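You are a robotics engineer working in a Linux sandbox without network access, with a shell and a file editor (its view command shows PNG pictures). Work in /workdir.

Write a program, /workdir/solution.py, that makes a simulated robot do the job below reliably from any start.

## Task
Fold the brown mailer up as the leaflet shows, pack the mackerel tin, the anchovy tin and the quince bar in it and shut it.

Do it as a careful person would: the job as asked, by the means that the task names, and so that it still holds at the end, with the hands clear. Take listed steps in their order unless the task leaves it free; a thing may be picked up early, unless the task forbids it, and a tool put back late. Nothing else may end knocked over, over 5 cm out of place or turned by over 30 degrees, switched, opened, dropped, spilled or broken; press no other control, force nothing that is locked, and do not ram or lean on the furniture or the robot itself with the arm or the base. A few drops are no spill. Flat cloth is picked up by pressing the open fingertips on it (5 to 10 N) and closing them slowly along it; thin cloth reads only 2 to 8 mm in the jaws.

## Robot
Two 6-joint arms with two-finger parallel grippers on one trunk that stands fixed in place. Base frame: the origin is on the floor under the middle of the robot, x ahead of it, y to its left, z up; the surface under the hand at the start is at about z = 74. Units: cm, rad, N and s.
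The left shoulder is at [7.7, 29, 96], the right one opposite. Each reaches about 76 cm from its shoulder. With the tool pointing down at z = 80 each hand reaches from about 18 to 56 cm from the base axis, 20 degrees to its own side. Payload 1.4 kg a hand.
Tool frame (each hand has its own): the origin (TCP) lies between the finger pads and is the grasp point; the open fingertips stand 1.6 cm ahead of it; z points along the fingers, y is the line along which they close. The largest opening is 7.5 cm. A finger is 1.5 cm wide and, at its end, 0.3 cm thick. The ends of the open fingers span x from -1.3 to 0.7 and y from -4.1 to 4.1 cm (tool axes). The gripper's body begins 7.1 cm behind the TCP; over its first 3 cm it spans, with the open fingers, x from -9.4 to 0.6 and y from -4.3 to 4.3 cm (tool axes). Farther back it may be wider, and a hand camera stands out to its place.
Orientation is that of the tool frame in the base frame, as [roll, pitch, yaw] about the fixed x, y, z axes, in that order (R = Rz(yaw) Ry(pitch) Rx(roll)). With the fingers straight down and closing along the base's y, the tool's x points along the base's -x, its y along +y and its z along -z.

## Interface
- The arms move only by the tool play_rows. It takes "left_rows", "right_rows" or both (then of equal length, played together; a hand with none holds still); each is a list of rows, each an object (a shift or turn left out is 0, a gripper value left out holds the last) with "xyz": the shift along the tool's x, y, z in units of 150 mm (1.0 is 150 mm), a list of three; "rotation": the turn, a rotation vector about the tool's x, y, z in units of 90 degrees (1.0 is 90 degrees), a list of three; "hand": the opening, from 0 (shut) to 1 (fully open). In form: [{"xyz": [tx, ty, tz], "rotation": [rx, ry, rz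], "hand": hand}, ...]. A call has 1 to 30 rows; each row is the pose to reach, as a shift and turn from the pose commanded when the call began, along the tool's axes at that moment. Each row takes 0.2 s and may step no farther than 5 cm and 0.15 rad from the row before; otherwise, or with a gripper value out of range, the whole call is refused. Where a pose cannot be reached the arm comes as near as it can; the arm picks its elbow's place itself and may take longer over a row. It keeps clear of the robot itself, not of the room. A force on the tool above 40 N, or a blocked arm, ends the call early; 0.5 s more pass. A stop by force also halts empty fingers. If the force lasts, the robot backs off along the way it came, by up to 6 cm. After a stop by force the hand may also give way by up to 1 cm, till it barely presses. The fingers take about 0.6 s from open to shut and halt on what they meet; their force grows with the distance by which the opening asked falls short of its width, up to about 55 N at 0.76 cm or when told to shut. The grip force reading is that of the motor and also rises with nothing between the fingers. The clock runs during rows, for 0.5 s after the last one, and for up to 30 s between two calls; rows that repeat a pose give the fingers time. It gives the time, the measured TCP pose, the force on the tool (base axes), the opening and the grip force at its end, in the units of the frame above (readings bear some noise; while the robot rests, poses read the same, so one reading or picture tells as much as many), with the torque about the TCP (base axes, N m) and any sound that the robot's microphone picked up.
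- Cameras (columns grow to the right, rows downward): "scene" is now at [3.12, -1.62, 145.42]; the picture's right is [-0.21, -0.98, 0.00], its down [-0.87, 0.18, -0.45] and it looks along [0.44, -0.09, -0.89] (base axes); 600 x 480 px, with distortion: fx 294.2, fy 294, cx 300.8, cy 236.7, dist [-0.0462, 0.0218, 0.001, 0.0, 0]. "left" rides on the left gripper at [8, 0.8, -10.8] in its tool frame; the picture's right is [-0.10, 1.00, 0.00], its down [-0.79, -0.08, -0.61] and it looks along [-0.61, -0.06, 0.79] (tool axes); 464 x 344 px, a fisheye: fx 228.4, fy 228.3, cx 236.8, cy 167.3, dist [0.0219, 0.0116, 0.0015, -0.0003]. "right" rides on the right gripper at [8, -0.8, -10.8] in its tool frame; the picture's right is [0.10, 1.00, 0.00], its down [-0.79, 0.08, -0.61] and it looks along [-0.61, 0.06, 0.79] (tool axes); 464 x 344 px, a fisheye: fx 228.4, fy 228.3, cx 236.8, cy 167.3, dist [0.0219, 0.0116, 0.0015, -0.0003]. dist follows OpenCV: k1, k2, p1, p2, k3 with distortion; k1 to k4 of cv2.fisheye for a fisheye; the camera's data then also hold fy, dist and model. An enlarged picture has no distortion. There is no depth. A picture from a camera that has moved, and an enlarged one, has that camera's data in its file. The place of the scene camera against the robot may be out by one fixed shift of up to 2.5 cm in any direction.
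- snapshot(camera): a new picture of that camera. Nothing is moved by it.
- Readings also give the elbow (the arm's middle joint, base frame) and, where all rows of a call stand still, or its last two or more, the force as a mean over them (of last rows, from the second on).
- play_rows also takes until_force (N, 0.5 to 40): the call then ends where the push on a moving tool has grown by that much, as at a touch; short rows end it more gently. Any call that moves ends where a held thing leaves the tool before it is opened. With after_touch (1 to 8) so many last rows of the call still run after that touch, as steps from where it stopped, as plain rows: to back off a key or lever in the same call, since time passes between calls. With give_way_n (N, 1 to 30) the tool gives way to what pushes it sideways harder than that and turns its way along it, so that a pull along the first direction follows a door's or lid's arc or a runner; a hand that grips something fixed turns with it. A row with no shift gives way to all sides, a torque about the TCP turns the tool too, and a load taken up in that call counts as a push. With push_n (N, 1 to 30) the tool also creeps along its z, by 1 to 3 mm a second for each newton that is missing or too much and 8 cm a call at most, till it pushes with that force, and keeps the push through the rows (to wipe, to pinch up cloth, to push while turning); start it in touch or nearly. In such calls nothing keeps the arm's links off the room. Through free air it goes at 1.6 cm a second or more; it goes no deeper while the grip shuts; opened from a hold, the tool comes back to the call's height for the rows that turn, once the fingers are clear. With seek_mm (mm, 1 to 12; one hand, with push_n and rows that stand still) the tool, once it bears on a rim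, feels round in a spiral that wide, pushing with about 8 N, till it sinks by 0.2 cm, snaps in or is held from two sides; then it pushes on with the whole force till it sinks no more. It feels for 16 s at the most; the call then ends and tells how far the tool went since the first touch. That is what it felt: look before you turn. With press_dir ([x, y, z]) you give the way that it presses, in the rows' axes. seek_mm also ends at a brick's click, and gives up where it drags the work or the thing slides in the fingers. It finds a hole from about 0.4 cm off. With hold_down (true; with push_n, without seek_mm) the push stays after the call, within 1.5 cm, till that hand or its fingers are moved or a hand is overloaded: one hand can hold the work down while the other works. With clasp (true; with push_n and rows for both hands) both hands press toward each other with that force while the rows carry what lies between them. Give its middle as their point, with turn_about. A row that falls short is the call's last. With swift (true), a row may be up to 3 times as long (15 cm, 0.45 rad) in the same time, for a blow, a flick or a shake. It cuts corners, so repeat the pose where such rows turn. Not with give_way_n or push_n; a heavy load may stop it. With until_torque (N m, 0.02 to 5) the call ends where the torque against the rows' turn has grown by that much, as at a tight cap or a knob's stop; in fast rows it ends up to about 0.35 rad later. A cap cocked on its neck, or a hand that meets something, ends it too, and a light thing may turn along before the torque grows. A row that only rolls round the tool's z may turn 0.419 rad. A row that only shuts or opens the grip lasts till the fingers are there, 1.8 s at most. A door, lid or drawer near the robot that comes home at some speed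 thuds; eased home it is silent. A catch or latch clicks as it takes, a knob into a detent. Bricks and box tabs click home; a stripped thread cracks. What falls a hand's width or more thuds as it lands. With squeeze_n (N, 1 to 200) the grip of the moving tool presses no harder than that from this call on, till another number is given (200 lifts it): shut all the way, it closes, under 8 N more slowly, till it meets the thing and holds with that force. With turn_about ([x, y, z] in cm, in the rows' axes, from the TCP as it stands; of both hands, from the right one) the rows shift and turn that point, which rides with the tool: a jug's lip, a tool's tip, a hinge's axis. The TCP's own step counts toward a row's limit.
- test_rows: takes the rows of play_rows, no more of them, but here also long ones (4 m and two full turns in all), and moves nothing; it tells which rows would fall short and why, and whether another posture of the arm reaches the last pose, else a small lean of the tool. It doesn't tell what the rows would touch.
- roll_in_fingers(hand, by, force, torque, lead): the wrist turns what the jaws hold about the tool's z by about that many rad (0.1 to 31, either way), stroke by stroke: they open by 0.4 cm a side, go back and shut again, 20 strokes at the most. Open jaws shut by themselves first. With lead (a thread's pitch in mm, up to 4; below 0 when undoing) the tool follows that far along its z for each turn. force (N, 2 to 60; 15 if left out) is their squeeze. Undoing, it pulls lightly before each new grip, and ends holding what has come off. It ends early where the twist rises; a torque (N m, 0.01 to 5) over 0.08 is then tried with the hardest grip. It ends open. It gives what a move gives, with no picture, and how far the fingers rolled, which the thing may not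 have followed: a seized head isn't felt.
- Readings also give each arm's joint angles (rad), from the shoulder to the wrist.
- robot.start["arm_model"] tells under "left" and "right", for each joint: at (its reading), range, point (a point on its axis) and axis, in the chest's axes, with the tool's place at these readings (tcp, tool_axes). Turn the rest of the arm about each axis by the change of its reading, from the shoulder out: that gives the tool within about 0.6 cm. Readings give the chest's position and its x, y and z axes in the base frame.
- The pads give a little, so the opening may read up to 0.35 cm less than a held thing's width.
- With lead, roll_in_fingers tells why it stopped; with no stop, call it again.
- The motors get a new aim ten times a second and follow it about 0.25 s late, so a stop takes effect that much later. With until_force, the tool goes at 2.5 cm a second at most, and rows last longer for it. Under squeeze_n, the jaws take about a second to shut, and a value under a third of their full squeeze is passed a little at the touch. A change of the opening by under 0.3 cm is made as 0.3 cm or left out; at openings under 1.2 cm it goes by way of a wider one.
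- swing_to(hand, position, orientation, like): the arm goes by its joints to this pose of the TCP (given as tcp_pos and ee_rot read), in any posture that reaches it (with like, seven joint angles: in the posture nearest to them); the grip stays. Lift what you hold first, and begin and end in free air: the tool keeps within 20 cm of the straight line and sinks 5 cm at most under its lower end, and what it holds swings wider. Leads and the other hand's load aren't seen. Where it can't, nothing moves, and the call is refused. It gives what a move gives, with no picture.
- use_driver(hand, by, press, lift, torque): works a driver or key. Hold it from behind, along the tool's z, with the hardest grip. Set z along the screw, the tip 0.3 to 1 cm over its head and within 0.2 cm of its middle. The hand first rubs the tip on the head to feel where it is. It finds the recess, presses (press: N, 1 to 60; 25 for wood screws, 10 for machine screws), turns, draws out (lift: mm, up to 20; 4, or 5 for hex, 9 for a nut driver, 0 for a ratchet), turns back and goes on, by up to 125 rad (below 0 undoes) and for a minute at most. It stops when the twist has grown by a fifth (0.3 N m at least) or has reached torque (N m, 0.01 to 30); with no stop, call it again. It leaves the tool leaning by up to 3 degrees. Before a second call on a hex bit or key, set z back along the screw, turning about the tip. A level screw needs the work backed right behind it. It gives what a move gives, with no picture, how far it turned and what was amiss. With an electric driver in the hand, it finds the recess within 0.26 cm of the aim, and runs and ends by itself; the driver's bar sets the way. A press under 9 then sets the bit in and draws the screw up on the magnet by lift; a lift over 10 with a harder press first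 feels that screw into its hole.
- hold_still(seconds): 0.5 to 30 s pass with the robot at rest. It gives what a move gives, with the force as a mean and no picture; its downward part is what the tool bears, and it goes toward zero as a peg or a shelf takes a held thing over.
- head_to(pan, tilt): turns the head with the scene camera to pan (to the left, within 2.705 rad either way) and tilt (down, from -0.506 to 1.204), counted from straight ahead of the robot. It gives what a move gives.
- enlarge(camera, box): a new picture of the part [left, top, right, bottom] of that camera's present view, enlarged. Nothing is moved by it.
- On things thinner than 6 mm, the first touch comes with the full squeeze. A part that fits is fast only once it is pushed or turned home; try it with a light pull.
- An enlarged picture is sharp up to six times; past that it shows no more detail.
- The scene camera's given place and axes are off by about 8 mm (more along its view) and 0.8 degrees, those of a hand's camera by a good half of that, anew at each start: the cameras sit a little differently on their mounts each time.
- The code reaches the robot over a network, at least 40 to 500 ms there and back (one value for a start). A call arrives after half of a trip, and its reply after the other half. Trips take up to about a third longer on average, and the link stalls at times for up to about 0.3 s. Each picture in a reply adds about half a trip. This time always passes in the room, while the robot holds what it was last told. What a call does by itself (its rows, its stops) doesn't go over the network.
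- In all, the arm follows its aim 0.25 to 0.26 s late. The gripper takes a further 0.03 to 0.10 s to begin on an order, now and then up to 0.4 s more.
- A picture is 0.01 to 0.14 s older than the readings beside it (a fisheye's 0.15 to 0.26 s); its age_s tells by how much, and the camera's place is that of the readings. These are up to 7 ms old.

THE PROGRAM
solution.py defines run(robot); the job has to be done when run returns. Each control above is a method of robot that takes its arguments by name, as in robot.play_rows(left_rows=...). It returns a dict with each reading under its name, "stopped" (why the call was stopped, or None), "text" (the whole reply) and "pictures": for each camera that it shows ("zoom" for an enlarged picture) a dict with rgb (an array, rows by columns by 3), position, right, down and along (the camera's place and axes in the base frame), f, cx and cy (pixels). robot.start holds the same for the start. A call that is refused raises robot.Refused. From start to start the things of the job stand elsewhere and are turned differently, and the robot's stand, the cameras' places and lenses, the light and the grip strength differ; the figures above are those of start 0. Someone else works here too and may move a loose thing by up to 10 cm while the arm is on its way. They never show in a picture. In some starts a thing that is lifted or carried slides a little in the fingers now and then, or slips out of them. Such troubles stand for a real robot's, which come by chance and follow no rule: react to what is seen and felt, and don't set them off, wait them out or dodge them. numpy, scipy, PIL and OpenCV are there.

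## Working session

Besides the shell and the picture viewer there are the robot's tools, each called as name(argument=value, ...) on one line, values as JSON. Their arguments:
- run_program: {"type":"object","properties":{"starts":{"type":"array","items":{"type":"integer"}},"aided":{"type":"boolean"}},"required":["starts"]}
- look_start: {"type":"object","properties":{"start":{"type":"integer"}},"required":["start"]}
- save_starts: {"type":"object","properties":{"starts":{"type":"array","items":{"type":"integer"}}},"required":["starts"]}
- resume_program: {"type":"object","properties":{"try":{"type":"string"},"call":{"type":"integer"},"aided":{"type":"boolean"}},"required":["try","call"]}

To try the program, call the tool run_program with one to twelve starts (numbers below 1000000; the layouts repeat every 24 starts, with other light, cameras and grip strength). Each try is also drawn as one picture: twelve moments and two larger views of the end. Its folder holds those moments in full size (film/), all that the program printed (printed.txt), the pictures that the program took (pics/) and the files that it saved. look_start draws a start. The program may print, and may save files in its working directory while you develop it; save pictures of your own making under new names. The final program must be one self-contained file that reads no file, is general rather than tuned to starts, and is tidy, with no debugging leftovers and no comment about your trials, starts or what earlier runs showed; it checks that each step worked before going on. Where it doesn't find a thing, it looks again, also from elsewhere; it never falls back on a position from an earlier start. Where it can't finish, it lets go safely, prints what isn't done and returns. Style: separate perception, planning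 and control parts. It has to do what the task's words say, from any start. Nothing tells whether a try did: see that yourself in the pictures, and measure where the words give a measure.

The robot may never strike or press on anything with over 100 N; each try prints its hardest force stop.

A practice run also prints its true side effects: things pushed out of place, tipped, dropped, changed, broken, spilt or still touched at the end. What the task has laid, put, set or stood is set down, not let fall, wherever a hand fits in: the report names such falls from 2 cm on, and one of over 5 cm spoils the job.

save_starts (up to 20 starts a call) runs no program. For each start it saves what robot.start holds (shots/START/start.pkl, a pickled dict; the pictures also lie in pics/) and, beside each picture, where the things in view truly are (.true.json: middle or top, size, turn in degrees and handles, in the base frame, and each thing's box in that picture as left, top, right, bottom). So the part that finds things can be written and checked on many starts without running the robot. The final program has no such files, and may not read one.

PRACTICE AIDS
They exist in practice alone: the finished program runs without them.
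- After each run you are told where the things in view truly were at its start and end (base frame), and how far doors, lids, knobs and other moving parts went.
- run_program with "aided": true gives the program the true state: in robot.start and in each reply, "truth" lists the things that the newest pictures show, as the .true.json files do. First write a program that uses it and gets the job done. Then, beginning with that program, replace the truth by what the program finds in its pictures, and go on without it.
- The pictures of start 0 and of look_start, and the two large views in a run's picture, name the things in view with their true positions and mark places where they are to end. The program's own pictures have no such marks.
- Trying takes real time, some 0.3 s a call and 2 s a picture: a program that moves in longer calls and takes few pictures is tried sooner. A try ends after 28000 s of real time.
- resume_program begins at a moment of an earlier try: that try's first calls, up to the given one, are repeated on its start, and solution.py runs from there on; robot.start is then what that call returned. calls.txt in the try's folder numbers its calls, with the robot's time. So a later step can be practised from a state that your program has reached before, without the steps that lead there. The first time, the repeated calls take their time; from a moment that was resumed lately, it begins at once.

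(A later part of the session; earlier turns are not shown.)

```bash
cd /workdir && cat src/1_percep.py src/4_arms.py
```

```text
# ======================================================================================
# Perception
# ======================================================================================

def nudged(place, change):
    """A camera's place (position, axes as rows), shifted and turned along its own axes."""
    position, axes = place
    return position + change[:3] @ axes, turned(*change[3:]).T @ axes


class View:
    """A picture and the camera that took it. Its tones are brightness, warmth and greenness."""

    def __init__(self, picture):
        self.place = (np.array(picture['position'], float),
                      np.array([picture['right'], picture['down'], picture['along']], float))
        self.focal = np.array([picture['f'], picture.get('fy', picture['f'])], float)
        self.centre = np.array([picture['cx'], picture['cy']], float)
        self.fisheye = picture.get('model') == 'fisheye'
        self.distortion = np.array(picture.get('dist', np.zeros(5)), float)
        smooth = cv2.GaussianBlur(np.asarray(picture['rgb'], np.float32), (0, 0), 0.7)
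        red, green, blue = np.log(smooth + 8).transpose(2, 0, 1)
        self.tones = np.dstack([(red + green + blue) / 3, red - blue, green - (red + blue) / 2])
        self.size = np.array(red.shape[::-1])
        self.open = np.zeros(red.shape, np.uint8)
        self.open[4:-4, 4:-4] = 1
        if self.fisheye:
            rows, columns = np.indices(red.shape)
            self.open[np.hypot(columns - self.size[0] / 2, rows - self.size[1] / 2) > 0.51 * self.size[0]] = 0

    def pixels(self, points, place=None):
        position, axes = place or self.place
        seen, k = (np.asarray(points, float) - position) @ axes.T, self.distortion
        if self.fisheye:
            radius = np.hypot(seen[..., :1], seen[..., 1:2]) + 1e-9
            angle = np.arctan2(radius, seen[..., 2:])
            flat = seen[..., :2] / radius * angle * np.polyval([*k[3::-1], 1], angle ** 2)
        else:
            flat = seen[..., :2] / np.maximum(seen[..., 2:], 1.0)
            flat = flat * np.polyval([k[1], k[0], 1], (flat ** 2).sum(-1, keepdims=True))
        return np.clip(flat * self.focal + self.centre, -9999, 9999)

    def sample(self, image, pixels):
        grid = pixels.reshape(len(pixels), -1, 2).astype(np.float32)
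        return cv2.remap(image, grid, None, cv2.INTER_LINEAR).reshape(pixels.shape[:-1] + image.shape[2:])

    def shows(self, pixels):
        return self.sample(self.open, pixels) > 0

    def cover(self, centres, radii):
        """Leave out the parts of the picture that these spheres hide."""
        depths = np.maximum((centres - self.place[0]) @ self.place[1][2], 1.0)
        for pixel, radius in zip(self.pixels(centres), (1.15 * radii + 0.8) * self.focal[0] / depths):
            cv2.circle(self.open, (int(pixel[0]), int(pixel[1])), int(radius), 0, -1)

    def from_above(self, xs, ys, z):
        """The tones on a level grid (rows follow y), and where the picture shows it."""
        pixels = self.pixels(np.dstack([*np.meshgrid(xs, ys), np.full((len(ys), len(xs)), z)]))
        return self.sample(self.tones, pixels), self.shows(pixels)

    def table_tone(self):
        """The tones of the bare table, which is the coolest large surface ahead of the robot."""
        tones, shown = self.from_above(np.arange(29, 66, 0.5), np.arange(-55, 55, 0.5), TABLE)
        tones = tones[shown]
        if len(tones) < 50:
            raise Mishap('the camera does not show the table')
        tones = tones[tones[:, 0] > np.percentile(tones[:, 0], 70) - 0.5]
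        return np.median(tones[tones[:, 1] <= np.percentile(tones[:, 1], 50)], axis=0)


def best_placement(evidence, xs, ys, outlines, band, yaws):
    """Where outlines best enclose the evidence: (contrast to a band round them, x, y, yaw)."""
    cell = xs[1] - xs[0]
    half = int((np.linalg.norm(np.vstack(outlines), axis=1).max() + band) / cell) + 2
    best = (-np.inf, 0, 0, 0)
    for yaw in yaws:
        shape = np.zeros((2 * half + 1, 2 * half + 1), np.uint8)
        for outline in outlines:
            corners = np.asarray(outline) @ turned(z=yaw)[:2, :2].T / cell + half
            cv2.fillConvexPoly(shape, np.int32(np.round(16 * corners)), 1, shift=4)
        inside = (shape > 0) & (cv2.distanceTransform(shape, cv2.DIST_L2, 5) <= 2 * band / cell)
        around = (shape == 0) & (cv2.distanceTransform(1 - shape, cv2.DIST_L2, 5) <= band / cell)
        scores = cv2.filter2D(np.float32(evidence), -1, inside / inside.sum() - around / around.sum(),
                              borderType=cv2.BORDER_CONSTANT)
        row, column = np.unravel_index(scores.argmax(), scores.shape)
        best = max(best, (float(scores[row, column]), xs[column], ys[row], yaw))
    return best


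# ---- The goods

def colour_evidence(tones, colour):
    """From 0 to 1: how clearly tones, taken against the table's, are of a colour."""
    warm, green = tones[..., 1], tones[..., 2]
    if colour == 'green':
        return ramp(green - 0.35 * warm, 0.04, 0.12) * ramp(green, 0.04, 0.1)
    if colour == 'red':
        return ramp(0.05 * warm - green, 0.03, 0.12) * ramp(warm, 0.2, 0.45)
    return ramp(green - 0.12 * warm, 0.04, 0.1) * ramp(warm, 0.3, 0.6)


def locate_good(view, good, near=None, floor=0.0):
    """A good's x, y and yaw, on the whole table or near a point; None if the view does not show it."""
    if near is None:
        xs, ys, yaws = np.arange(18, 92, 0.5), np.arange(-80, 80, 0.5), range(0, 180, 10)
    else:
        xs, ys, yaws = near[0] + np.arange(-17, 17, 0.15), near[1] + np.arange(-17, 17, 0.15), range(0, 180, 2)
    tones, shown = view.from_above(xs, ys, TABLE + floor + good.height / 2)
    evidence = colour_evidence(tones - view.table_tone(), good.colour) * shown
    outline = np.array([(1, 1), (-1, 1), (-1, -1), (1, -1)]) * (good.length / 2 + 0.2, good.width / 2 + 0.2)
    contrast, *pose = best_placement(evidence, xs, ys, [outline], 1.5, yaws)
    return np.array(pose, float) if contrast > 0.4 else None


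# ---- The flat blank

def edge_samples(spacing=0.7):
    """Along the cut edges: points, directions, their panels, and whether they lie on the blank's rim."""
    samples = []
    for index, panel in enumerate(PANELS.values()):
        corners = np.column_stack([panel.outline, np.zeros(len(panel.outline))])
        for start, end in zip(corners, np.roll(corners, -1, axis=0)):
            count, along = max(1, round(np.linalg.norm(end - start) / spacing)), unit(end - start)
            outward = np.cross(along, UP)
            for point in start + np.outer((np.arange(count) + 0.5) / count, end - start):
                if distance_to_blank(point + 0.1 * outward) > 0.02:
                    samples.append((point, along, index, distance_to_blank(point + 0.8 * outward) > 0.25))
    return tuple(np.array(part) for part in zip(*samples))


EDGE_POINTS, EDGE_DIRECTIONS, EDGE_PANELS, ON_RIM = edge_samples()


def cut_edges(mailer):
    """The sampled cut edges in the room: points, directions along them and outward."""
    rotations, shifts = (part[EDGE_PANELS] for part in mailer.placements())
    points, along, outward = (np.einsum('nij,nj->ni', rotations, vectors)
                              for vectors in (EDGE_POINTS, EDGE_DIRECTIONS, np.cross(EDGE_DIRECTIONS, UP)))
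    return points + shifts, along, outward


def rim_of(mailer):
    return tuple(part[ON_RIM] for part in cut_edges(mailer))


def edge_normals(view, edges, place=None):
    """Where edges lie in a picture, their outward normals there and their pixels per cm."""
    points, along, outward = edges
    pixels = view.pixels(points, place)
    tangents = (view.pixels(points + 0.05 * along, place) - pixels) / 0.05
    scale = np.linalg.norm(tangents, axis=1) + 1e-6
    normals = tangents[:, ::-1] * (1, -1) / scale[:, None]
    away = ((view.pixels(points + 0.05 * outward, place) - pixels) * normals).sum(1)
    return pixels, normals * np.where(away < 0, -1, 1)[:, None], scale


def strongest_step(strength, steps, reach):
    """For each profile across an edge: the offset and the height of its peak, near ones preferred."""
    peak = (strength * np.exp(-0.5 * (steps / reach) ** 2) * (abs(steps) <= reach))[:, 1:-1].argmax(1) + 1
    before, top, after = (strength[np.arange(len(peak)), peak + k] for k in (-1, 0, 1))
    fraction = np.clip(0.5 * (before - after) / np.minimum(before - 2 * top + after, -1e-6), -1, 1)
    return steps[peak] + fraction * (steps[1] - steps[0]), top


def match_rim(view, rim, place, reach):
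    """Finds the step from warm card to cool table within `reach` pixels of each point of the rim."""
    pixels, normals, _ = edge_normals(view, rim, place)
    steps = np.arange(-reach - 4, reach + 4.1, 0.5)
    across = pixels[:, None] + steps[:, None] * normals[:, None]
    sideways = (normals[:, ::-1] * (1, -1))[:, None]
    tones = np.mean([view.sample(view.tones, across + k * sideways) for k in (-1.5, 0, 1.5)], axis=0)
    shown = view.shows(across).all(1)
    brightness = np.percentile(tones[shown, :, 0], 65) if shown.any() else 0
    lit = gaussian_filter1d(np.float32(tones[..., 0] < brightness - 0.65), 3, axis=1) < 0.1
    offsets, heights = strongest_step(-5 * gaussian_filter1d(tones[..., 1], 2, axis=1, order=1) * lit, steps, reach)
    return shown & (heights > 0.07), pixels + offsets[:, None] * normals, normals


def camera_over_blank(view, mailer, place):
    """The camera's true place, if the flat blank lies as given, and the share of its rim that fits."""
    rim = rim_of(mailer)
    for reach in (16, 10, 6, 4, 3):
        found, targets, normals = match_rim(view, rim, place, reach)

        def misses(change):
            off = view.pixels(rim[0][found], nudged(place, change)) - targets[found]
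            return np.concatenate([(off * normals[found]).sum(1), change / (2, 2, 2, 5, 5, 5) * reach / 5])

        fit = least_squares(misses, np.zeros(6), loss='cauchy', f_scale=reach / 5)
        place = nudged(place, fit.x)
    return place, (abs(fit.fun[:-6]) < 1.2).sum() / len(found)


def swivel_onto_blank(view, mailer):
    """The camera's place, turned so that the blank's outline lies roughly on the card in its picture."""
    points, _, outward = rim_of(mailer)
    pairs = np.array([points - 1.2 * outward, points + 1.2 * outward])

    def contrast(place):
        pixels = view.pixels(pairs, place)
        inner, outer = view.sample(view.tones, pixels)
        alike = abs(inner[:, 0] - outer[:, 0]) < 0.6
        return (np.clip(inner[:, 1] - outer[:, 1], -0.3, 0.3) * alike * view.shows(pixels).all(0)).sum()

    swivels = itertools.product(range(-14, 15, 2), range(-14, 15, 2), range(-8, 9, 4))
    return max((nudged(view.place, np.array([0, 0, 0, *swivel])) for swivel in swivels), key=contrast)


def locate_blank(view):
    """The flat blank, searched for on the whole table; None if the view does not show it."""
    xs, ys = np.arange(10, 95, 0.5), np.arange(-65, 65, 0.5)
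    tones, shown = view.from_above(xs, ys, TABLE + CARD)
    evidence = np.where(shown, ramp((tones - view.table_tone())[..., 1], 0.08, 0.28), 0.3)
    contrast, x, y, yaw = best_placement(evidence, xs, ys, [p.outline for p in PANELS.values()], 2.0, range(-180, 180, 3))
    return Mailer(x=x, y=y, yaw=yaw) if contrast > 0.5 else None


# ---- Calibration: the flat blank serves as the target for all three cameras

@dataclass
class Sighting:
    """A hand camera's place as read (in the tool's frame) and as the blank showed it."""
    view: View
    joints: np.ndarray
    mount: tuple
    seen: tuple


def mount_of(view, position, rotation):
    return rotation.T @ (view.place[0] - position), view.place[1] @ rotation


def hand_camera_place(errors, joints, mount):
    position, rotation = errors.true_pose(joints)
    return nudged((position + rotation @ mount[0], mount[1] @ rotation.T), errors.camera)


FINGER_CORNERS = np.array([(0.55, -3.74, 1.6), (0.55, 3.74, 1.6)])


def fingertip_pixels(views, mount):
    """Where a hand's camera shows its open fingertips: the tops of what is dark in all its pictures."""
    brightness = np.percentile([view.tones[..., 0] for view in views], 75, axis=0)
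    tips = []
    for column, row in views[0].pixels(FINGER_CORNERS, mount).astype(int) - 25:
        patch = np.exp(brightness[row:row + 60, column:column + 50])
        dark = patch < (np.median(patch[:15]) + patch.min()) / 2
        labels = cv2.connectedComponents(np.uint8(dark))[1]
        rows, columns = np.nonzero(labels == labels.flat[patch.argmin()])
        tips.append((column + columns[rows <= rows.min() + 1].mean(), row + rows.min() - 0.5))
    return np.array(tips)


def carried_along(place, old, new):
    """A camera's place when it is moved with the mailer from one pose to another."""
    rotation = turned(z=new[2] - old[2])
    return rotation @ (place[0] - (*old[:2], 0)) + (*new[:2], 0), place[1] @ rotation.T


def place_change(place, wanted):
    """The change with which `nudged` takes one place to another."""
    return np.concatenate([place[1] @ (wanted[0] - place[0]), turn_vector(place[1] @ wanted[1].T)])


def fit_arm_errors(sightings, assumed):
    """Each arm's errors, and the blank's true pose, from sightings made with an assumed pose."""
    arm_spread = [0.7, 0.7, 0.7, 3.5, 2, 2] + [0.4] * 3 + [0.3, 0.3, 1.0, 0.4, 0.4, 0.4]
    spread = np.array([5, 5, 5] + 2 * arm_spread)
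    tips = {hand: fingertip_pixels([one.view for one in seen], seen[0].mount) for hand, seen in sightings.items()}

    def unpack(values):
        errors = {}
        for hand, part in zip(SIDE, values[3:].reshape(2, -1)):
            # The readings are about right where the hand works, however far the joints are off.
            usual = inverse_kinematics(hand, np.array([36, 15 * SIDE[hand], 88]), leaning(0, 0, 180))
            offsets = np.radians(part[:6])
            drift = forward_kinematics(hand, usual + offsets)[0] - forward_kinematics(hand, usual)[0]
            errors[hand] = ArmErrors(hand, offsets, part[6:9] - drift, part[9:])
        return errors, assumed + values[:3]

    def misses(scaled):
        errors, pose = unpack(scaled * spread)
        changes = np.array([place_change(hand_camera_place(errors[hand], one.joints, one.mount),
                                         carried_along(one.seen, assumed, pose))
                            for hand in SIDE for one in sightings[hand]]) / (0.15, 0.15, 0.15, 0.3, 0.3, 0.3)
        damping = (1 + (changes ** 2).mean(1, keepdims=True) / 6) ** 0.4
        tips_off = np.ravel([first.view.pixels(FINGER_CORNERS, nudged(first.mount, errors[hand].camera)) - tips[hand]
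                             for hand, (first, *_) in sightings.items()])
        return np.concatenate([(changes / damping).ravel(), 3 * np.arcsinh(tips_off / 3), scaled])

    return unpack(least_squares(misses, np.zeros(len(spread)), max_nfev=20).x * spread)


# ======================================================================================
# Control
# ======================================================================================

class Arms:
    """Plays moves. The joints are springs, so a force is had by commanding past the aim."""

    ROW_SHIFT, ROW_TURN, ROWS_A_CALL = 4.8, 8.3, 30

    def __init__(self, robot):
        self.robot = robot
        self.readings = robot.start
        self.errors = {hand: ArmErrors(hand) for hand in SIDE}
        self.commanded = {hand: self.read_pose(hand) for hand in SIDE}
        self.aims = {hand: self.present_aim(hand) for hand in SIDE}
        self.clicks = 0

    def call(self, name, **arguments):
        try:
            reply = getattr(self.robot, name)(**arguments)
        except self.robot.Refused as refusal:
            raise Mishap(f'{name} was refused: {refusal}') from refusal
        if 'left_tcp_pos' in reply:
            self.readings = reply
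        self.clicks += str(reply.get('heard')).count('click')
        return reply

    def read_pose(self, hand):
        return (np.array(self.readings[f'{hand}_tcp_pos'], float),
                Rotation.from_euler('xyz', self.readings[f'{hand}_ee_rot']).as_matrix())

    def joints(self, hand):
        joints = inverse_kinematics(hand, *self.read_pose(hand))
        return np.delete(self.readings[f'{hand}_joint angles'], 2) if joints is None else joints

    def opening(self, hand):
        return self.readings[f'{hand}_grip_width']

    def present_aim(self, hand):
        position, rotation = self.errors[hand].true_pose(self.joints(hand))
        return Aim(position + rotation @ FINGERTIP, rotation)

    def lag(self, hand):
        """How far a hand has stayed behind its aim, in the direction in which it pushes."""
        aim, present = self.aims[hand], self.present_aim(hand)
        return (aim.point - present.position - present.rotation @ aim.tool_point) @ unit(aim.force)

    def joints_for(self, hand, aim):
        """The joint angles to command for an aim."""
        errors = self.errors[hand]
        joints = errors.joints_for(aim.position, aim.rotation)
        if joint_margin(joints) < -0.2:
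            raise Mishap(f'the {hand} hand cannot reach {np.round(aim.point, 1)}')
        axes, points, _, _ = joint_chain(hand, joints + errors.offsets)
        give = np.cross(axes, aim.point - errors.shift - points) @ aim.force / JOINT_STIFFNESS
        return np.clip(joints + give, JOINT_LOW + 0.01, JOINT_HIGH - 0.01)

    def command_for(self, hand, aim):
        return forward_kinematics(hand, self.joints_for(hand, aim))

    @staticmethod
    def rows_needed(starts, ends, shift, turn):
        return max([1] + [math.ceil(max(np.linalg.norm(end[0] - starts[hand][0]) / shift,
                                        np.linalg.norm(turn_vector(starts[hand][1].T @ end[1])) / turn))
                          for hand, end in ends.items()])

    def swing(self, hand, aim):
        joints = self.joints_for(hand, aim)
        position, rotation = forward_kinematics(hand, joints)
        reply = self.call('swing_to', hand=hand, position=position.tolist(), like=np.insert(joints, 2, 0).tolist(),
                          orientation=Rotation.from_matrix(rotation).as_euler('xyz').tolist())
        self.commanded[hand], self.aims[hand] = (position, rotation), aim
        self.check(reply, [hand])

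    def check(self, reply, hands):
        if reply['stopped'] or 'out of reach' in reply['text']:
            for hand in hands:
                self.commanded[hand], self.aims[hand] = self.read_pose(hand), self.present_aim(hand)
            raise Mishap(reply['stopped'] or 'a hand fell short of its aim')

    def rows_of(self, move):
        """A move cut into rows, each an aim for every hand that takes part."""
        rows, last = [], self.aims
        for index in range(max(map(len, move.paths.values()))):
            goals = {hand: path[min(index, len(path) - 1)] for hand, path in move.paths.items()}
            count = self.rows_needed(*({hand: self.command_for(hand, aims[hand]) for hand in goals} for aims in (last, goals)),
                                     move.step, move.turn)
            rows += [{hand: last[hand].toward(goal, row / count) for hand, goal in goals.items()}
                     for row in range(1, count + 1)]
            last = goals
        return rows + rows[-1:] * move.wait

    def as_row(self, hand, position, rotation, opening):
        origin, axes = self.commanded[hand]
        row = {'xyz': (axes.T @ (position - origin) / 15).tolist(), 'rotation': (turn_vector(axes.T @ rotation) / 90).tolist()}
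        return row if opening is None else {**row, 'hand': min(float(opening) / FULL_OPENING, 1.0)}

    def play_some(self, rows, squeeze):
        """Plays as many of the rows as one call takes, and gives the rest."""
        hands, poses, used = list(rows[0]), [self.commanded], [0]
        while used[-1] < len(rows) and len(poses) <= self.ROWS_A_CALL:
            goals = {hand: self.command_for(hand, aim) for hand, aim in rows[used[-1]].items()}
            count = self.rows_needed(poses[-1], goals, self.ROW_SHIFT, self.ROW_TURN)
            steps = {hand: Aim(*poses[-1][hand][:2]).toward(Aim(*goal), 1 / count) for hand, goal in goals.items()}
            poses.append({hand: (step.point, step.rotation, rows[used[-1]][hand].opening) for hand, step in steps.items()})
            used.append(used[-1] + (count == 1))
        arguments = {f'{hand}_rows': [self.as_row(hand, *pose[hand]) for pose in poses[1:]] for hand in hands}
        if squeeze:
            arguments['squeeze_n'] = squeeze
        reply = self.call('play_rows', **arguments)
        if 'left the tool' in str(reply['stopped']) and len(hands) == 1 and 0.1 < self.opening(hands[0]) < 3.5:
            # Card that gives way between the fingers stops the call, too.
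            self.commanded[hands[0]] = self.read_pose(hands[0])
            stopped_in = next((int(word) for word in reply['stopped'].split() if word.isdigit()), 1)
            return rows[used[min(stopped_in, len(used)) - 1]:]
        self.check(reply, hands)
        for hand in hands:
            self.commanded[hand], self.aims[hand] = poses[-1][hand][:2], rows[max(used[-1] - 1, 0)][hand]
        return rows[used[-1]:]

    def play(self, move):
        rows = self.rows_of(move)
        for _ in range(len(rows) + 3):
            rows = rows and self.play_some(rows, move.squeeze)
        if rows:
            raise Mishap('a move keeps being stopped')
        hand = next(iter(move.paths))
        while np.linalg.norm(self.aims[hand].force) < move.insist and self.lag(hand) > 0.7:
            aim = self.aims[hand]
            self.play(Move({hand: [aim.but(force=aim.force + 1.5 * unit(aim.force))]}, step=0.7))
        if move.holds and not self.holds(hand, move.holds):
            raise Mishap(f'the {hand} fingers stand {self.opening(hand)} cm apart, which does not fit the {move.holds[0]}')

    def holds(self, hand, thing):
        _, least, most = thing
        return least <= self.opening(hand) <= most

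    def run(self, *plans):
        for move in itertools.chain(*plans):
            self.play(move)

    def withdraw(self):
        """Lets go, backs off along the fingers and takes both hands to rest."""
        for hand in sorted(SIDE, key=lambda hand: -self.present_aim(hand).point[2]):
            here = self.aims[hand] = self.present_aim(hand)
            if np.linalg.norm(here.point - rest_aim(hand).point) > 3:
                opening = min(self.opening(hand) + 1.5, FULL_OPENING) if self.opening(hand) > 0.1 else 0
                clear = here.drawn_back(8)
                for plan in (plan_let_go(hand, here, opening, 8), [Move({hand: [clear.shifted((0, 10 * SIDE[hand], 3))]}, 3)]):
                    try:
                        self.run(plan)
                    except Mishap as mishap:
                        print(f'While backing off: {mishap}')
            self.swing(hand, rest_aim(hand))


class Eyes:
    """Takes pictures, corrects the cameras' places, and looks again where it does not find a thing."""

    HEAD_TILT = 1.05

    def __init__(self, arms):
        self.arms = arms
        self.correction = np.zeros(6)
        self.wide = None

    def picture(self, name, **arguments):
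        pictures = self.arms.call(name, **arguments)['pictures']
        return View(pictures['zoom' if name == 'enlarge' else arguments['camera']])

    def turn_head(self, pan=0.0):
        self.arms.call('head_to', pan=pan, tilt=self.HEAD_TILT)
        self.wide = self.picture('snapshot', camera='scene')

    def hide_arm(self, view, hand):
        errors = self.arms.errors[hand]
        centres, radii = arm_spheres(hand, self.arms.joints(hand) + errors.offsets, self.arms.opening(hand))
        view.cover(centres + errors.shift, radii)

    def scene_view(self, around=None, reach=125):
        """The whole picture of the head's camera, or the part within `reach` pixels of a point, enlarged."""
        if around is None:
            view = self.picture('snapshot', camera='scene')
        else:
            middle = np.clip(self.wide.pixels(around), reach, self.wide.size - reach)
            view = self.picture('enlarge', camera='scene', box=[int(edge) for edge in (*(middle - reach), *(middle + reach))])
        view.place = nudged(view.place, self.correction)
        for hand in SIDE:
            self.hide_arm(view, hand)
        return view

    def hand_view(self, hand):
        """A picture of a hand's camera, and where that camera is read to sit on the tool."""
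        view = self.picture('snapshot', camera=hand)
        mount = mount_of(view, *self.arms.read_pose(hand))
        view.place = hand_camera_place(self.arms.errors[hand], self.arms.joints(hand), mount)
        return view, mount

    def search(self, name, locate):
        """What `locate` finds in the head's view, else in the hands' views, else with the head turned."""
        found = locate(self.scene_view())
        for hand in SIDE:
            if found is None:
                found = locate(self.hand_view(hand)[0])
        for hand in SIDE:
            if found is None:
                self.arms.swing(hand, rest_aim(hand).shifted((0, -24 * SIDE[hand], 8)))
                self.turn_head(0.6 * SIDE[hand])
                found = locate(self.scene_view())
                self.arms.swing(hand, rest_aim(hand))
                self.turn_head()
        if found is None:
            raise Mishap(f'the {name} is nowhere to be seen')
        return found

    def find_blank(self):
        return self.search('flat mailer', locate_blank)

    def find_good(self, good):
        place = self.search(good.name, lambda view: locate_good(view, good))
        closer = self.good_near(good, place)
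        return place if closer is None else closer

    def good_near(self, good, place, hand=None, floor=0.0):
        view = self.hand_view(hand)[0] if hand else self.scene_view(on_table(place), 80)
        return locate_good(view, good, place, floor)

    def follow_mailer(self, expected, unsure):
        middle = Frame(expected.pose).point(0, 5, 6 * ramp(expected['back'], 20, 70))
        return fit_mailer(self.scene_view(middle), expected, unsure)

    def calibrate(self):
        """Measures the errors of both arms and of the head's camera on the flat blank, and gives the blank."""
        self.correction = np.zeros(6)
        blank = self.find_blank()
        middle, sightings = Frame(blank.pose).point(*PIVOT), {hand: [] for hand in SIDE}
        before = self.scene_view(middle)
        place, share = camera_over_blank(before, blank, before.place)
        for hand in SIDE:
            self.arms.errors[hand] = ArmErrors(hand)
            for aim in calibration_aims(hand, blank):
                self.arms.swing(hand, aim)
                view, mount = self.hand_view(hand)
                seen, fitting = camera_over_blank(view, blank, swivel_onto_blank(view, blank))
                if fitting > 0.3:
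                    sightings[hand].append(Sighting(view, self.arms.joints(hand), mount, seen))
            self.arms.swing(hand, rest_aim(hand))
        later, later_share = camera_over_blank(self.scene_view(middle), blank, place)
        rim = rim_of(blank)[0]
        if min(share, later_share) < 0.45 or abs(before.pixels(rim, later) - before.pixels(rim, place)).max() > 2.5:
            raise Mishap('the blank has not lain still in plain view')
        if min(map(len, sightings.values())) < 4:
            raise Mishap("a hand's camera has not shown the blank well")
        self.arms.errors, pose = fit_arm_errors(sightings, blank.pose)
        self.correction = place_change(before.place, carried_along(place, blank.pose, pose))
        return Mailer(zip(('x', 'y', 'yaw'), pose))
```

```bash
cd /workdir && sed -n 1,330p src/3_plan.py
```

```text
# ======================================================================================
# Planning
# ======================================================================================

@dataclass(frozen=True)
class Aim:
    """A point of the tool is to be at a place and push there with a force. No opening keeps the last one."""
    point: np.ndarray
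    rotation: np.ndarray
    force: tuple = (0, 0, 0)
    opening: float = None
    tool_point: tuple = tuple(FINGERTIP)

    @property
    def position(self):
        return self.point - self.rotation @ self.tool_point

    def but(self, **changes):
        return replace(self, **{'opening': None, **changes})

    def slack(self, opening=None):
        return self.but(force=(0, 0, 0), opening=opening)

    def shifted(self, by, opening=None):
        return replace(self.slack(opening), point=self.point + by)

    def drawn_back(self, distance, opening=None):
        return self.shifted(-distance * self.rotation[:, 2], opening)

    def toward(self, goal, part):
        start = self.position + self.rotation @ goal.tool_point
        return replace(goal, point=start + part * (goal.point - start),
                       rotation=self.rotation @ turned(*part * turn_vector(self.rotation.T @ goal.rotation)),
                       force=np.add(self.force, part * np.subtract(goal.force, self.force)))


@dataclass
class Move:
    """Aims for one hand or both, passed in step with each other."""
    paths: dict
    step: float = 2.0      # cm a row
    turn: float = 8.0      # degrees a row
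    wait: int = 0          # rows at rest at the end
    squeeze: float = None  # limit of the grip's force from here on
    insist: float = 0.0    # the first hand's last push may grow to this force while the hand lags
    holds: tuple = None    # what must be in the fingers afterwards: name, least and most width


FULL_SQUEEZE = 200
PAD = 0.1  # from a fingertip's pad to its middle
FLAT_POSE = np.array([39.0, 12.0, 180.0])     # the front wall lies before the left hand
PRESSING_POSE = np.array([38.5, 20.0, 173.0])  # the left wrist can press that wall right over
LID_POSE = np.array([38.0, 7.0, 180.0])       # the right hand reaches under the lid
HALFWAY_POSE = np.array([39.0, 3.0, -120.0])  # the left hand hands over to the right one
WORK_POSE = np.array([39.0, 0.0, -90.0])      # the front wall faces the robot
SHUTTING_POSE = np.array([42.5, 0.0, -80.0])  # the right wrist can follow the lid down


class Frame:
    """The mailer's frame. For its left side it is mirrored, so that one plan serves both sides:
    the hand `near` works at +x and the hand `far` comes from -x."""

    def __init__(self, pose, side='right'):
        self.near, self.far = side, OTHER[side]
        self.origin = np.array([pose[0], pose[1], TABLE])
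        self.axes = turned(z=pose[2]) @ np.diag([-SIDE[side], 1, 1])
        self.tool_mirror = np.diag([1, -SIDE[side], 1])

    def point(self, x, y, z=0.0):
        return self.origin + self.axes @ (x, y, z)

    def local(self, point):
        return self.axes.T @ (point - self.origin)

    def aim(self, point, rotation, force=(0, 0, 0), opening=None, tool_point=FINGERTIP):
        return Aim(self.point(*point), self.axes @ rotation @ self.tool_mirror, self.axes @ force, opening,
                   self.tool_mirror @ tool_point)


def finger(offset):
    """The tool point at the tip of a finger that stands this far along the tool's y."""
    return FINGERTIP + (0, offset, 0)


def feasible(hand, aim, margin=0.1):
    joints = inverse_kinematics(hand, aim.position, aim.rotation)
    return joint_margin(joints) > margin and joints[2] > 0.65 and body_gap(*arm_spheres(hand, joints)) > 1.3


def rest_aim(hand):
    return Aim(np.array([27.0, 42.0 * SIDE[hand], 94.0]), leaning(0, 0, 180))


def plan_rest(*hands):
    yield Move({hand: [rest_aim(hand)] for hand in hands or SIDE}, step=4.5)


def plan_press(hand, aim, above):
    """Sets the shut fingers down and lets the force of the aim grow."""
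    yield Move({hand: [aim.shifted(above * UP, 0), aim.shifted(1.7 * UP)]}, step=4)
    yield Move({hand: [aim.but(force=-4 * UP), aim]}, step=0.8)


def plan_lift_off(hand, aim, distance=6):
    yield Move({hand: [aim.slack(), aim.shifted(UP), aim.shifted(UP).drawn_back(distance)]})


def plan_let_go(hand, aim, opening=3.3, distance=9):
    yield Move({hand: [aim.slack()] + [aim.slack(opening)] * 3 + [aim.drawn_back(distance)]}, squeeze=FULL_SQUEEZE)


def calibration_aims(hand, mailer, count=13):
    """Postures in free air, as unlike each other as can be, from which the hand's camera shows the blank."""
    target, options = Frame(mailer.pose).point(*PIVOT), []
    for x, y, z, tilt, toward, camera in itertools.product(
            (35, 45), (2, 16), (83, 89), (15, 35, 55), (80, 130, 180), range(0, 360, 45)):
        aim = Aim(np.array([x, y * SIDE[hand], z]), leaning(tilt, toward * SIDE[hand], camera))
        sight = aim.rotation.T @ (target - aim.position) - (8, 0, -10.8)
        if unit(sight) @ (-0.7, 0, 0.71) > 0.7 and feasible(hand, aim, 0.15):
            joints = inverse_kinematics(hand, aim.position, aim.rotation)
            centres, radii = arm_spheres(hand, joints)
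            if (centres[:, 2] - radii).min() > TABLE + 6 and (centres[:, 0] + radii).max() < 57:
                options.append((unit(sight) @ (-0.45, 0, 0.89), joints * (1, 1, 1, 1, 2, 0.7), aim))
    chosen = [max(options, key=lambda option: option[0])]
    while len(chosen) < count:
        chosen.append(max(options, key=lambda option: option[0] ** 3 * min(np.linalg.norm(option[1] - other[1])
                                                                           for other in chosen)))
    return [aim for _, _, aim in sorted(chosen, key=lambda option: option[1][5])]


# ---- Moving the goods. A place is x, y and yaw; a grip is x, y, the camera's side and the lean toward it.

PACKING_LEAN = 25
LEANS = (PACKING_LEAN, 12, 0, 38, -12)
GRASP_HEIGHT = 0.35


def on_table(place, height=0.0):
    return np.array([place[0], place[1], TABLE + height])


def hand_for(place):
    return 'left' if place[1] > 0 else 'right'


def reach_to(place):
    return math.dist(place[:2], shoulder(hand_for(place))[:2])


def homeward(hand, place):
    return heading_of(shoulder(hand) - on_table(place))


def grasp_aim(grip, lift=0.0):
    return Aim(on_table(grip, GRASP_HEIGHT + lift), leaning(grip[3], grip[2], grip[2]))


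def width_of(good):
    return good.name, good.width - 0.5, good.width + 0.3


def grip_on(hand, place, leans=LEANS):
    """A grip across a good at this place; None if the hand cannot take it there."""
    headings = sorted((place[2], place[2] + 180), key=lambda heading: abs(wrap(heading - homeward(hand, place))))
    for heading, lean in itertools.product(headings, leans):
        grip = np.array([*place[:2], heading, lean])
        if all(feasible(hand, grasp_aim(grip, lift).drawn_back(back)) for lift, back in ((0, 0), (4, 0), (0, 5), (0, 10))):
            return grip
    return None


def out_of_the_way(place):
    """Whether a good lies outside the room that the blank and the hands sweep."""
    pivot = Frame(FLAT_POSE).point(*PIVOT)
    nearest = pivot[0], np.clip(place[1], pivot[1] - 10, pivot[1])
    return math.dist(place[:2], nearest) > BLANK_RADIUS + 7 and abs(place[1]) > 27


def clearance(place, mailer, others):
    """How far a good's middle would be from the mailer and from the rim of other goods."""
    card = np.linalg.norm(cut_edges(mailer)[0][:, :2] - place[:2], axis=1).min()
    middle = math.dist(place[:2], mailer.pose[:2]) - 10
    return min([card, middle] + [math.dist(place[:2], other[:2]) - 5 for other in others])


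def parking_place(place, mailer, others, lean=None):
    """A free place out of the way, within easy reach, for a good that is gripped with a lean or else slid."""
    hand, sliding = hand_for(place), lean is None

    def merit(spot):
        way = np.linspace(place[:2], spot[:2], 9)[2 if sliding else 8:]
        room = [min(clearance(point, mailer, others), 7.5) for point in way]
        return 10 * room[-1] + 6 * min(room) - math.dist(place[:2], spot[:2]) + 25 * out_of_the_way(spot * (1, 0.94, 1))

    spots = [np.array([x, y * SIDE[hand], homeward(hand, (x, y * SIDE[hand]))])
             for x in range(39, 58 if sliding else 52, 3) for y in range(21 if sliding else 39, 52, 3)]
    return max((spot for spot in spots if math.dist(spot[:2], place[:2]) > 4
                and grip_on(hand, spot, [PACKING_LEAN if sliding else lean]) is not None), key=merit)


def sliding_aim(hand, good, place):
    """Shut fingers on a good's top, the camera to one side so that the hand can lean far back."""
    toward = homeward(hand, place)
    rotation = leaning(np.interp(reach_to(place), (36, 54, 64, 72, 76), (0, 25, 42, 58, 68)), toward, toward - 90 * SIDE[hand])
    return Aim(on_table(place, good.height), rotation, -min(good.squeeze - 0.5, 7) * UP)


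def plan_slide(hand, good, place, goal):
    """Draws a good over the table with a fingertip on its top."""
    yield from plan_press(hand, sliding_aim(hand, good, place), 4)
    way = unit(on_table(goal) - on_table(place))
    aims = [sliding_aim(hand, good, point) for point in np.linspace(on_table(place), on_table(goal) + way, 5)]
    yield Move({hand: [aim.but(force=aim.force + 2.5 * way) for aim in aims]}, step=1.5)
    yield Move({hand: [aims[-1].slack(), aims[-1].shifted(7 * UP)]})


def plan_approach(hand, grip):
    yield Move({hand: [grasp_aim(grip).drawn_back(10, FULL_OPENING)]}, step=4.5)


def plan_grasp(hand, good, grip):
    aim = grasp_aim(grip)
    yield Move({hand: [aim.shifted(3.5 * UP, FULL_OPENING)] * 2 + [aim.but(force=-2 * UP)]}, step=1)
    yield Move({hand: [aim.but(opening=good.width + 1.2)]}, squeeze=good.squeeze)
    yield Move({hand: [aim.but(opening=0)]}, wait=18, holds=width_of(good))


def plan_carry(hand, good, grip, goal, others):
    """Carries a good low over the table, turning it the way that the wrist can go."""
    way = np.linspace(grip[:2], goal[:2], 8)
    rolls = np.linspace(*(wrap(end[2] - homeward(hand, end)) for end in (grip, goal)), 8)
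    lift = 4 if any(np.linalg.norm(way - other[:2], axis=1).min() < 12 for other in others) else 2
    yield Move({hand: [grasp_aim(grip, lift)]}, step=1, holds=width_of(good))
    yield Move({hand: [grasp_aim((*at, homeward(hand, at) + roll, grip[3]), lift) for at, roll in zip(way, rolls)]},
               step=2.5, holds=width_of(good))


def plan_set_down(hand, good, aim):
    yield Move({hand: [aim.shifted(UP), aim.but(force=-3 * UP)]}, step=1)
    yield Move({hand: [aim.slack(good.width + 0.9)] * 4 + [aim.shifted(3 * UP)]}, squeeze=FULL_SQUEEZE)
    yield Move({hand: [aim.shifted(7 * UP).drawn_back(3)]})


def beside_box(hand, pose):
    """The grip with which a good waits before it is lifted over the side wall."""
    return np.array([*Frame(pose, hand).point(17.5, -0.5)[:2], pose[2] - 90, PACKING_LEAN])


def plan_into_box(hand, good, pose, spot):
    """Lifts a good over the side wall and sets it down with the grip at `spot` of the box."""
    def at(short, lift):
        return grasp_aim((*Frame(pose).point(spot[0], spot[1] - short)[:2], pose[2] - 90, PACKING_LEAN), lift)

    yield Move({hand: [grasp_aim(beside_box(hand, pose), 8), at(0.9, 8)]}, step=3, holds=width_of(good))
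    yield Move({hand: [at(0.5, 5)]}, step=1)
    yield from plan_set_down(hand, good, at(0, spot[2]))


# ---- Sliding the flat blank

FINGER_SPOTS = [(0, -9), (0, 9.5), (0, 19), (0, 28)] + [(m * x, y) for m in (1, -1) for x, y in (
    (7, -9.5), (12.5, -9.3), (12.5, 9.3), (7.5, 3.5), (7.5, -3.5), (13.5, 3.5), (13.5, -3.5), (20.5, 3), (20.5, -3),
    (7, 9.5), (6.5, 16), (6.5, 22), (5, 28))]


def reaching(hand, point):
    """The hand leaning toward its shoulder, the more the farther off the point is."""
    far = math.dist(shoulder(hand)[:2], point[:2])
    return leaning(min(np.interp(far, (40, 54, 64), (12, 35, 45)), 3 * (point[0] - 31)), *2 * [homeward(hand, point)])


def poses_between(pose, goal, part, count):
    """Poses for part of the way to a goal, turning about the pivot."""
    start, end = (np.append(Frame(p).point(*PIVOT)[:2], pose[2] + wrap(p[2] - pose[2])) for p in (pose, goal))
    return [np.append(Frame(p).point(*-PIVOT)[:2], p[2]) for p in np.linspace(start, start + part * (end - start), count)]


def sliding_tracks(pose, goal):
    """Tracks for two fingertips, far apart on the blank, that take it as far as they can toward a goal."""
    if np.linalg.norm(Frame(pose).point(*PIVOT) - Frame(goal).point(*PIVOT)) > 9:
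        goal = np.append(Frame(goal).point(*PIVOT)[:2] - (turned(z=pose[2]) @ PIVOT)[:2], pose[2])
    turn, options = abs(wrap(goal[2] - pose[2])), []
    for part in np.array([1, 0.75, 0.5, 0.3]) * min(1.25, 75 / max(turn, 1)):
        frames = [Frame(p) for p in poses_between(pose, goal, part, 2 + int(turn * part / 12))]
        tracks = [np.array([frame.point(*spot, CARD) for frame in frames]) for spot in FINGER_SPOTS]
        left, right = ([track for track in tracks if 30 < track[:, 0].min() and track[:, 0].max() < 54
                        and (track[:, 1] * SIDE[hand]).min() > -6
                        and all(feasible(hand, Aim(p, reaching(hand, p))) for p in track[[0, -1]])] for hand in SIDE)
        options += [(part * min(np.linalg.norm(a[0] - b[0]), 34) ** 1.5, {'left': a, 'right': b})
                    for a, b in itertools.product(left, right) if (a[:, 1] - b[:, 1]).min() > 15]
    if not options:
        raise Mishap('the blank lies out of reach')
    return max(options, key=lambda option: option[0])[1]


def plan_slide_blank(pose, goal, press=6):
    paths = {}
    for hand, track in sliding_tracks(pose, goal).items():
        ways = np.gradient(track, axis=0)
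        ways /= np.maximum(np.linalg.norm(ways, axis=1, keepdims=True), 0.3)
        paths[hand] = [Aim(point, reaching(hand, point), press * (0.4 * way - UP)) for point, way in zip(track, ways)]
    yield Move({hand: [path[0].shifted(6 * UP, 0), path[0].shifted(1.5 * UP)] for hand, path in paths.items()}, step=4)
    yield Move({hand: [path[0].but(force=-press * UP)] for hand, path in paths.items()}, step=0.8)
    yield Move(paths)
    yield Move({hand: [path[-1].slack(), path[-1].shifted(5 * UP)] for hand, path in paths.items()})


# ---- The front and back walls. Card springs back by almost half, so each crease is bent far past its angle.

FRONT_WALL = ('front wall', 0.1, 1.2)


def plan_lift_front_edge(pose, attempt):
    """The right hand holds the back wall down while a left fingertip pushes against the blank's front
    edge and takes it up by friction. The back crease gives, and the edge stays clear of the table."""
    frame, x, radius = Frame(pose), (2.5, 4, -2.5)[attempt % 3], 19.06

    def at_edge(out, z, force=(0, 0), angle=0):
        rotation = turned(x=angle / 4) @ turned(z=12) @ turned(y=8) @ leaning(10, -90, 0)
        return frame.aim((x, 6.4 - out, z), rotation, (0, *force), FULL_OPENING, finger(FULL_OPENING / 2 + PAD))

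    def on_arc(angle, push=8.0, lift=1.5, gap=0.0):
        c, s = cos_sin(angle)
        return at_edge((radius + gap) * c, (radius + gap) * s, (push * c + lift * s, lift * c - push * s), angle)

    def holding(brace=0):
        return frame.aim((x, 9.5, CARD), leaning(25, 90, 0), (0, -brace, -22))

    yield from plan_press('right', holding(), 7)
    yield Move({'left': [at_edge(radius + 2.5, 6), at_edge(radius + 1.4, 1.2)]}, step=4)
```

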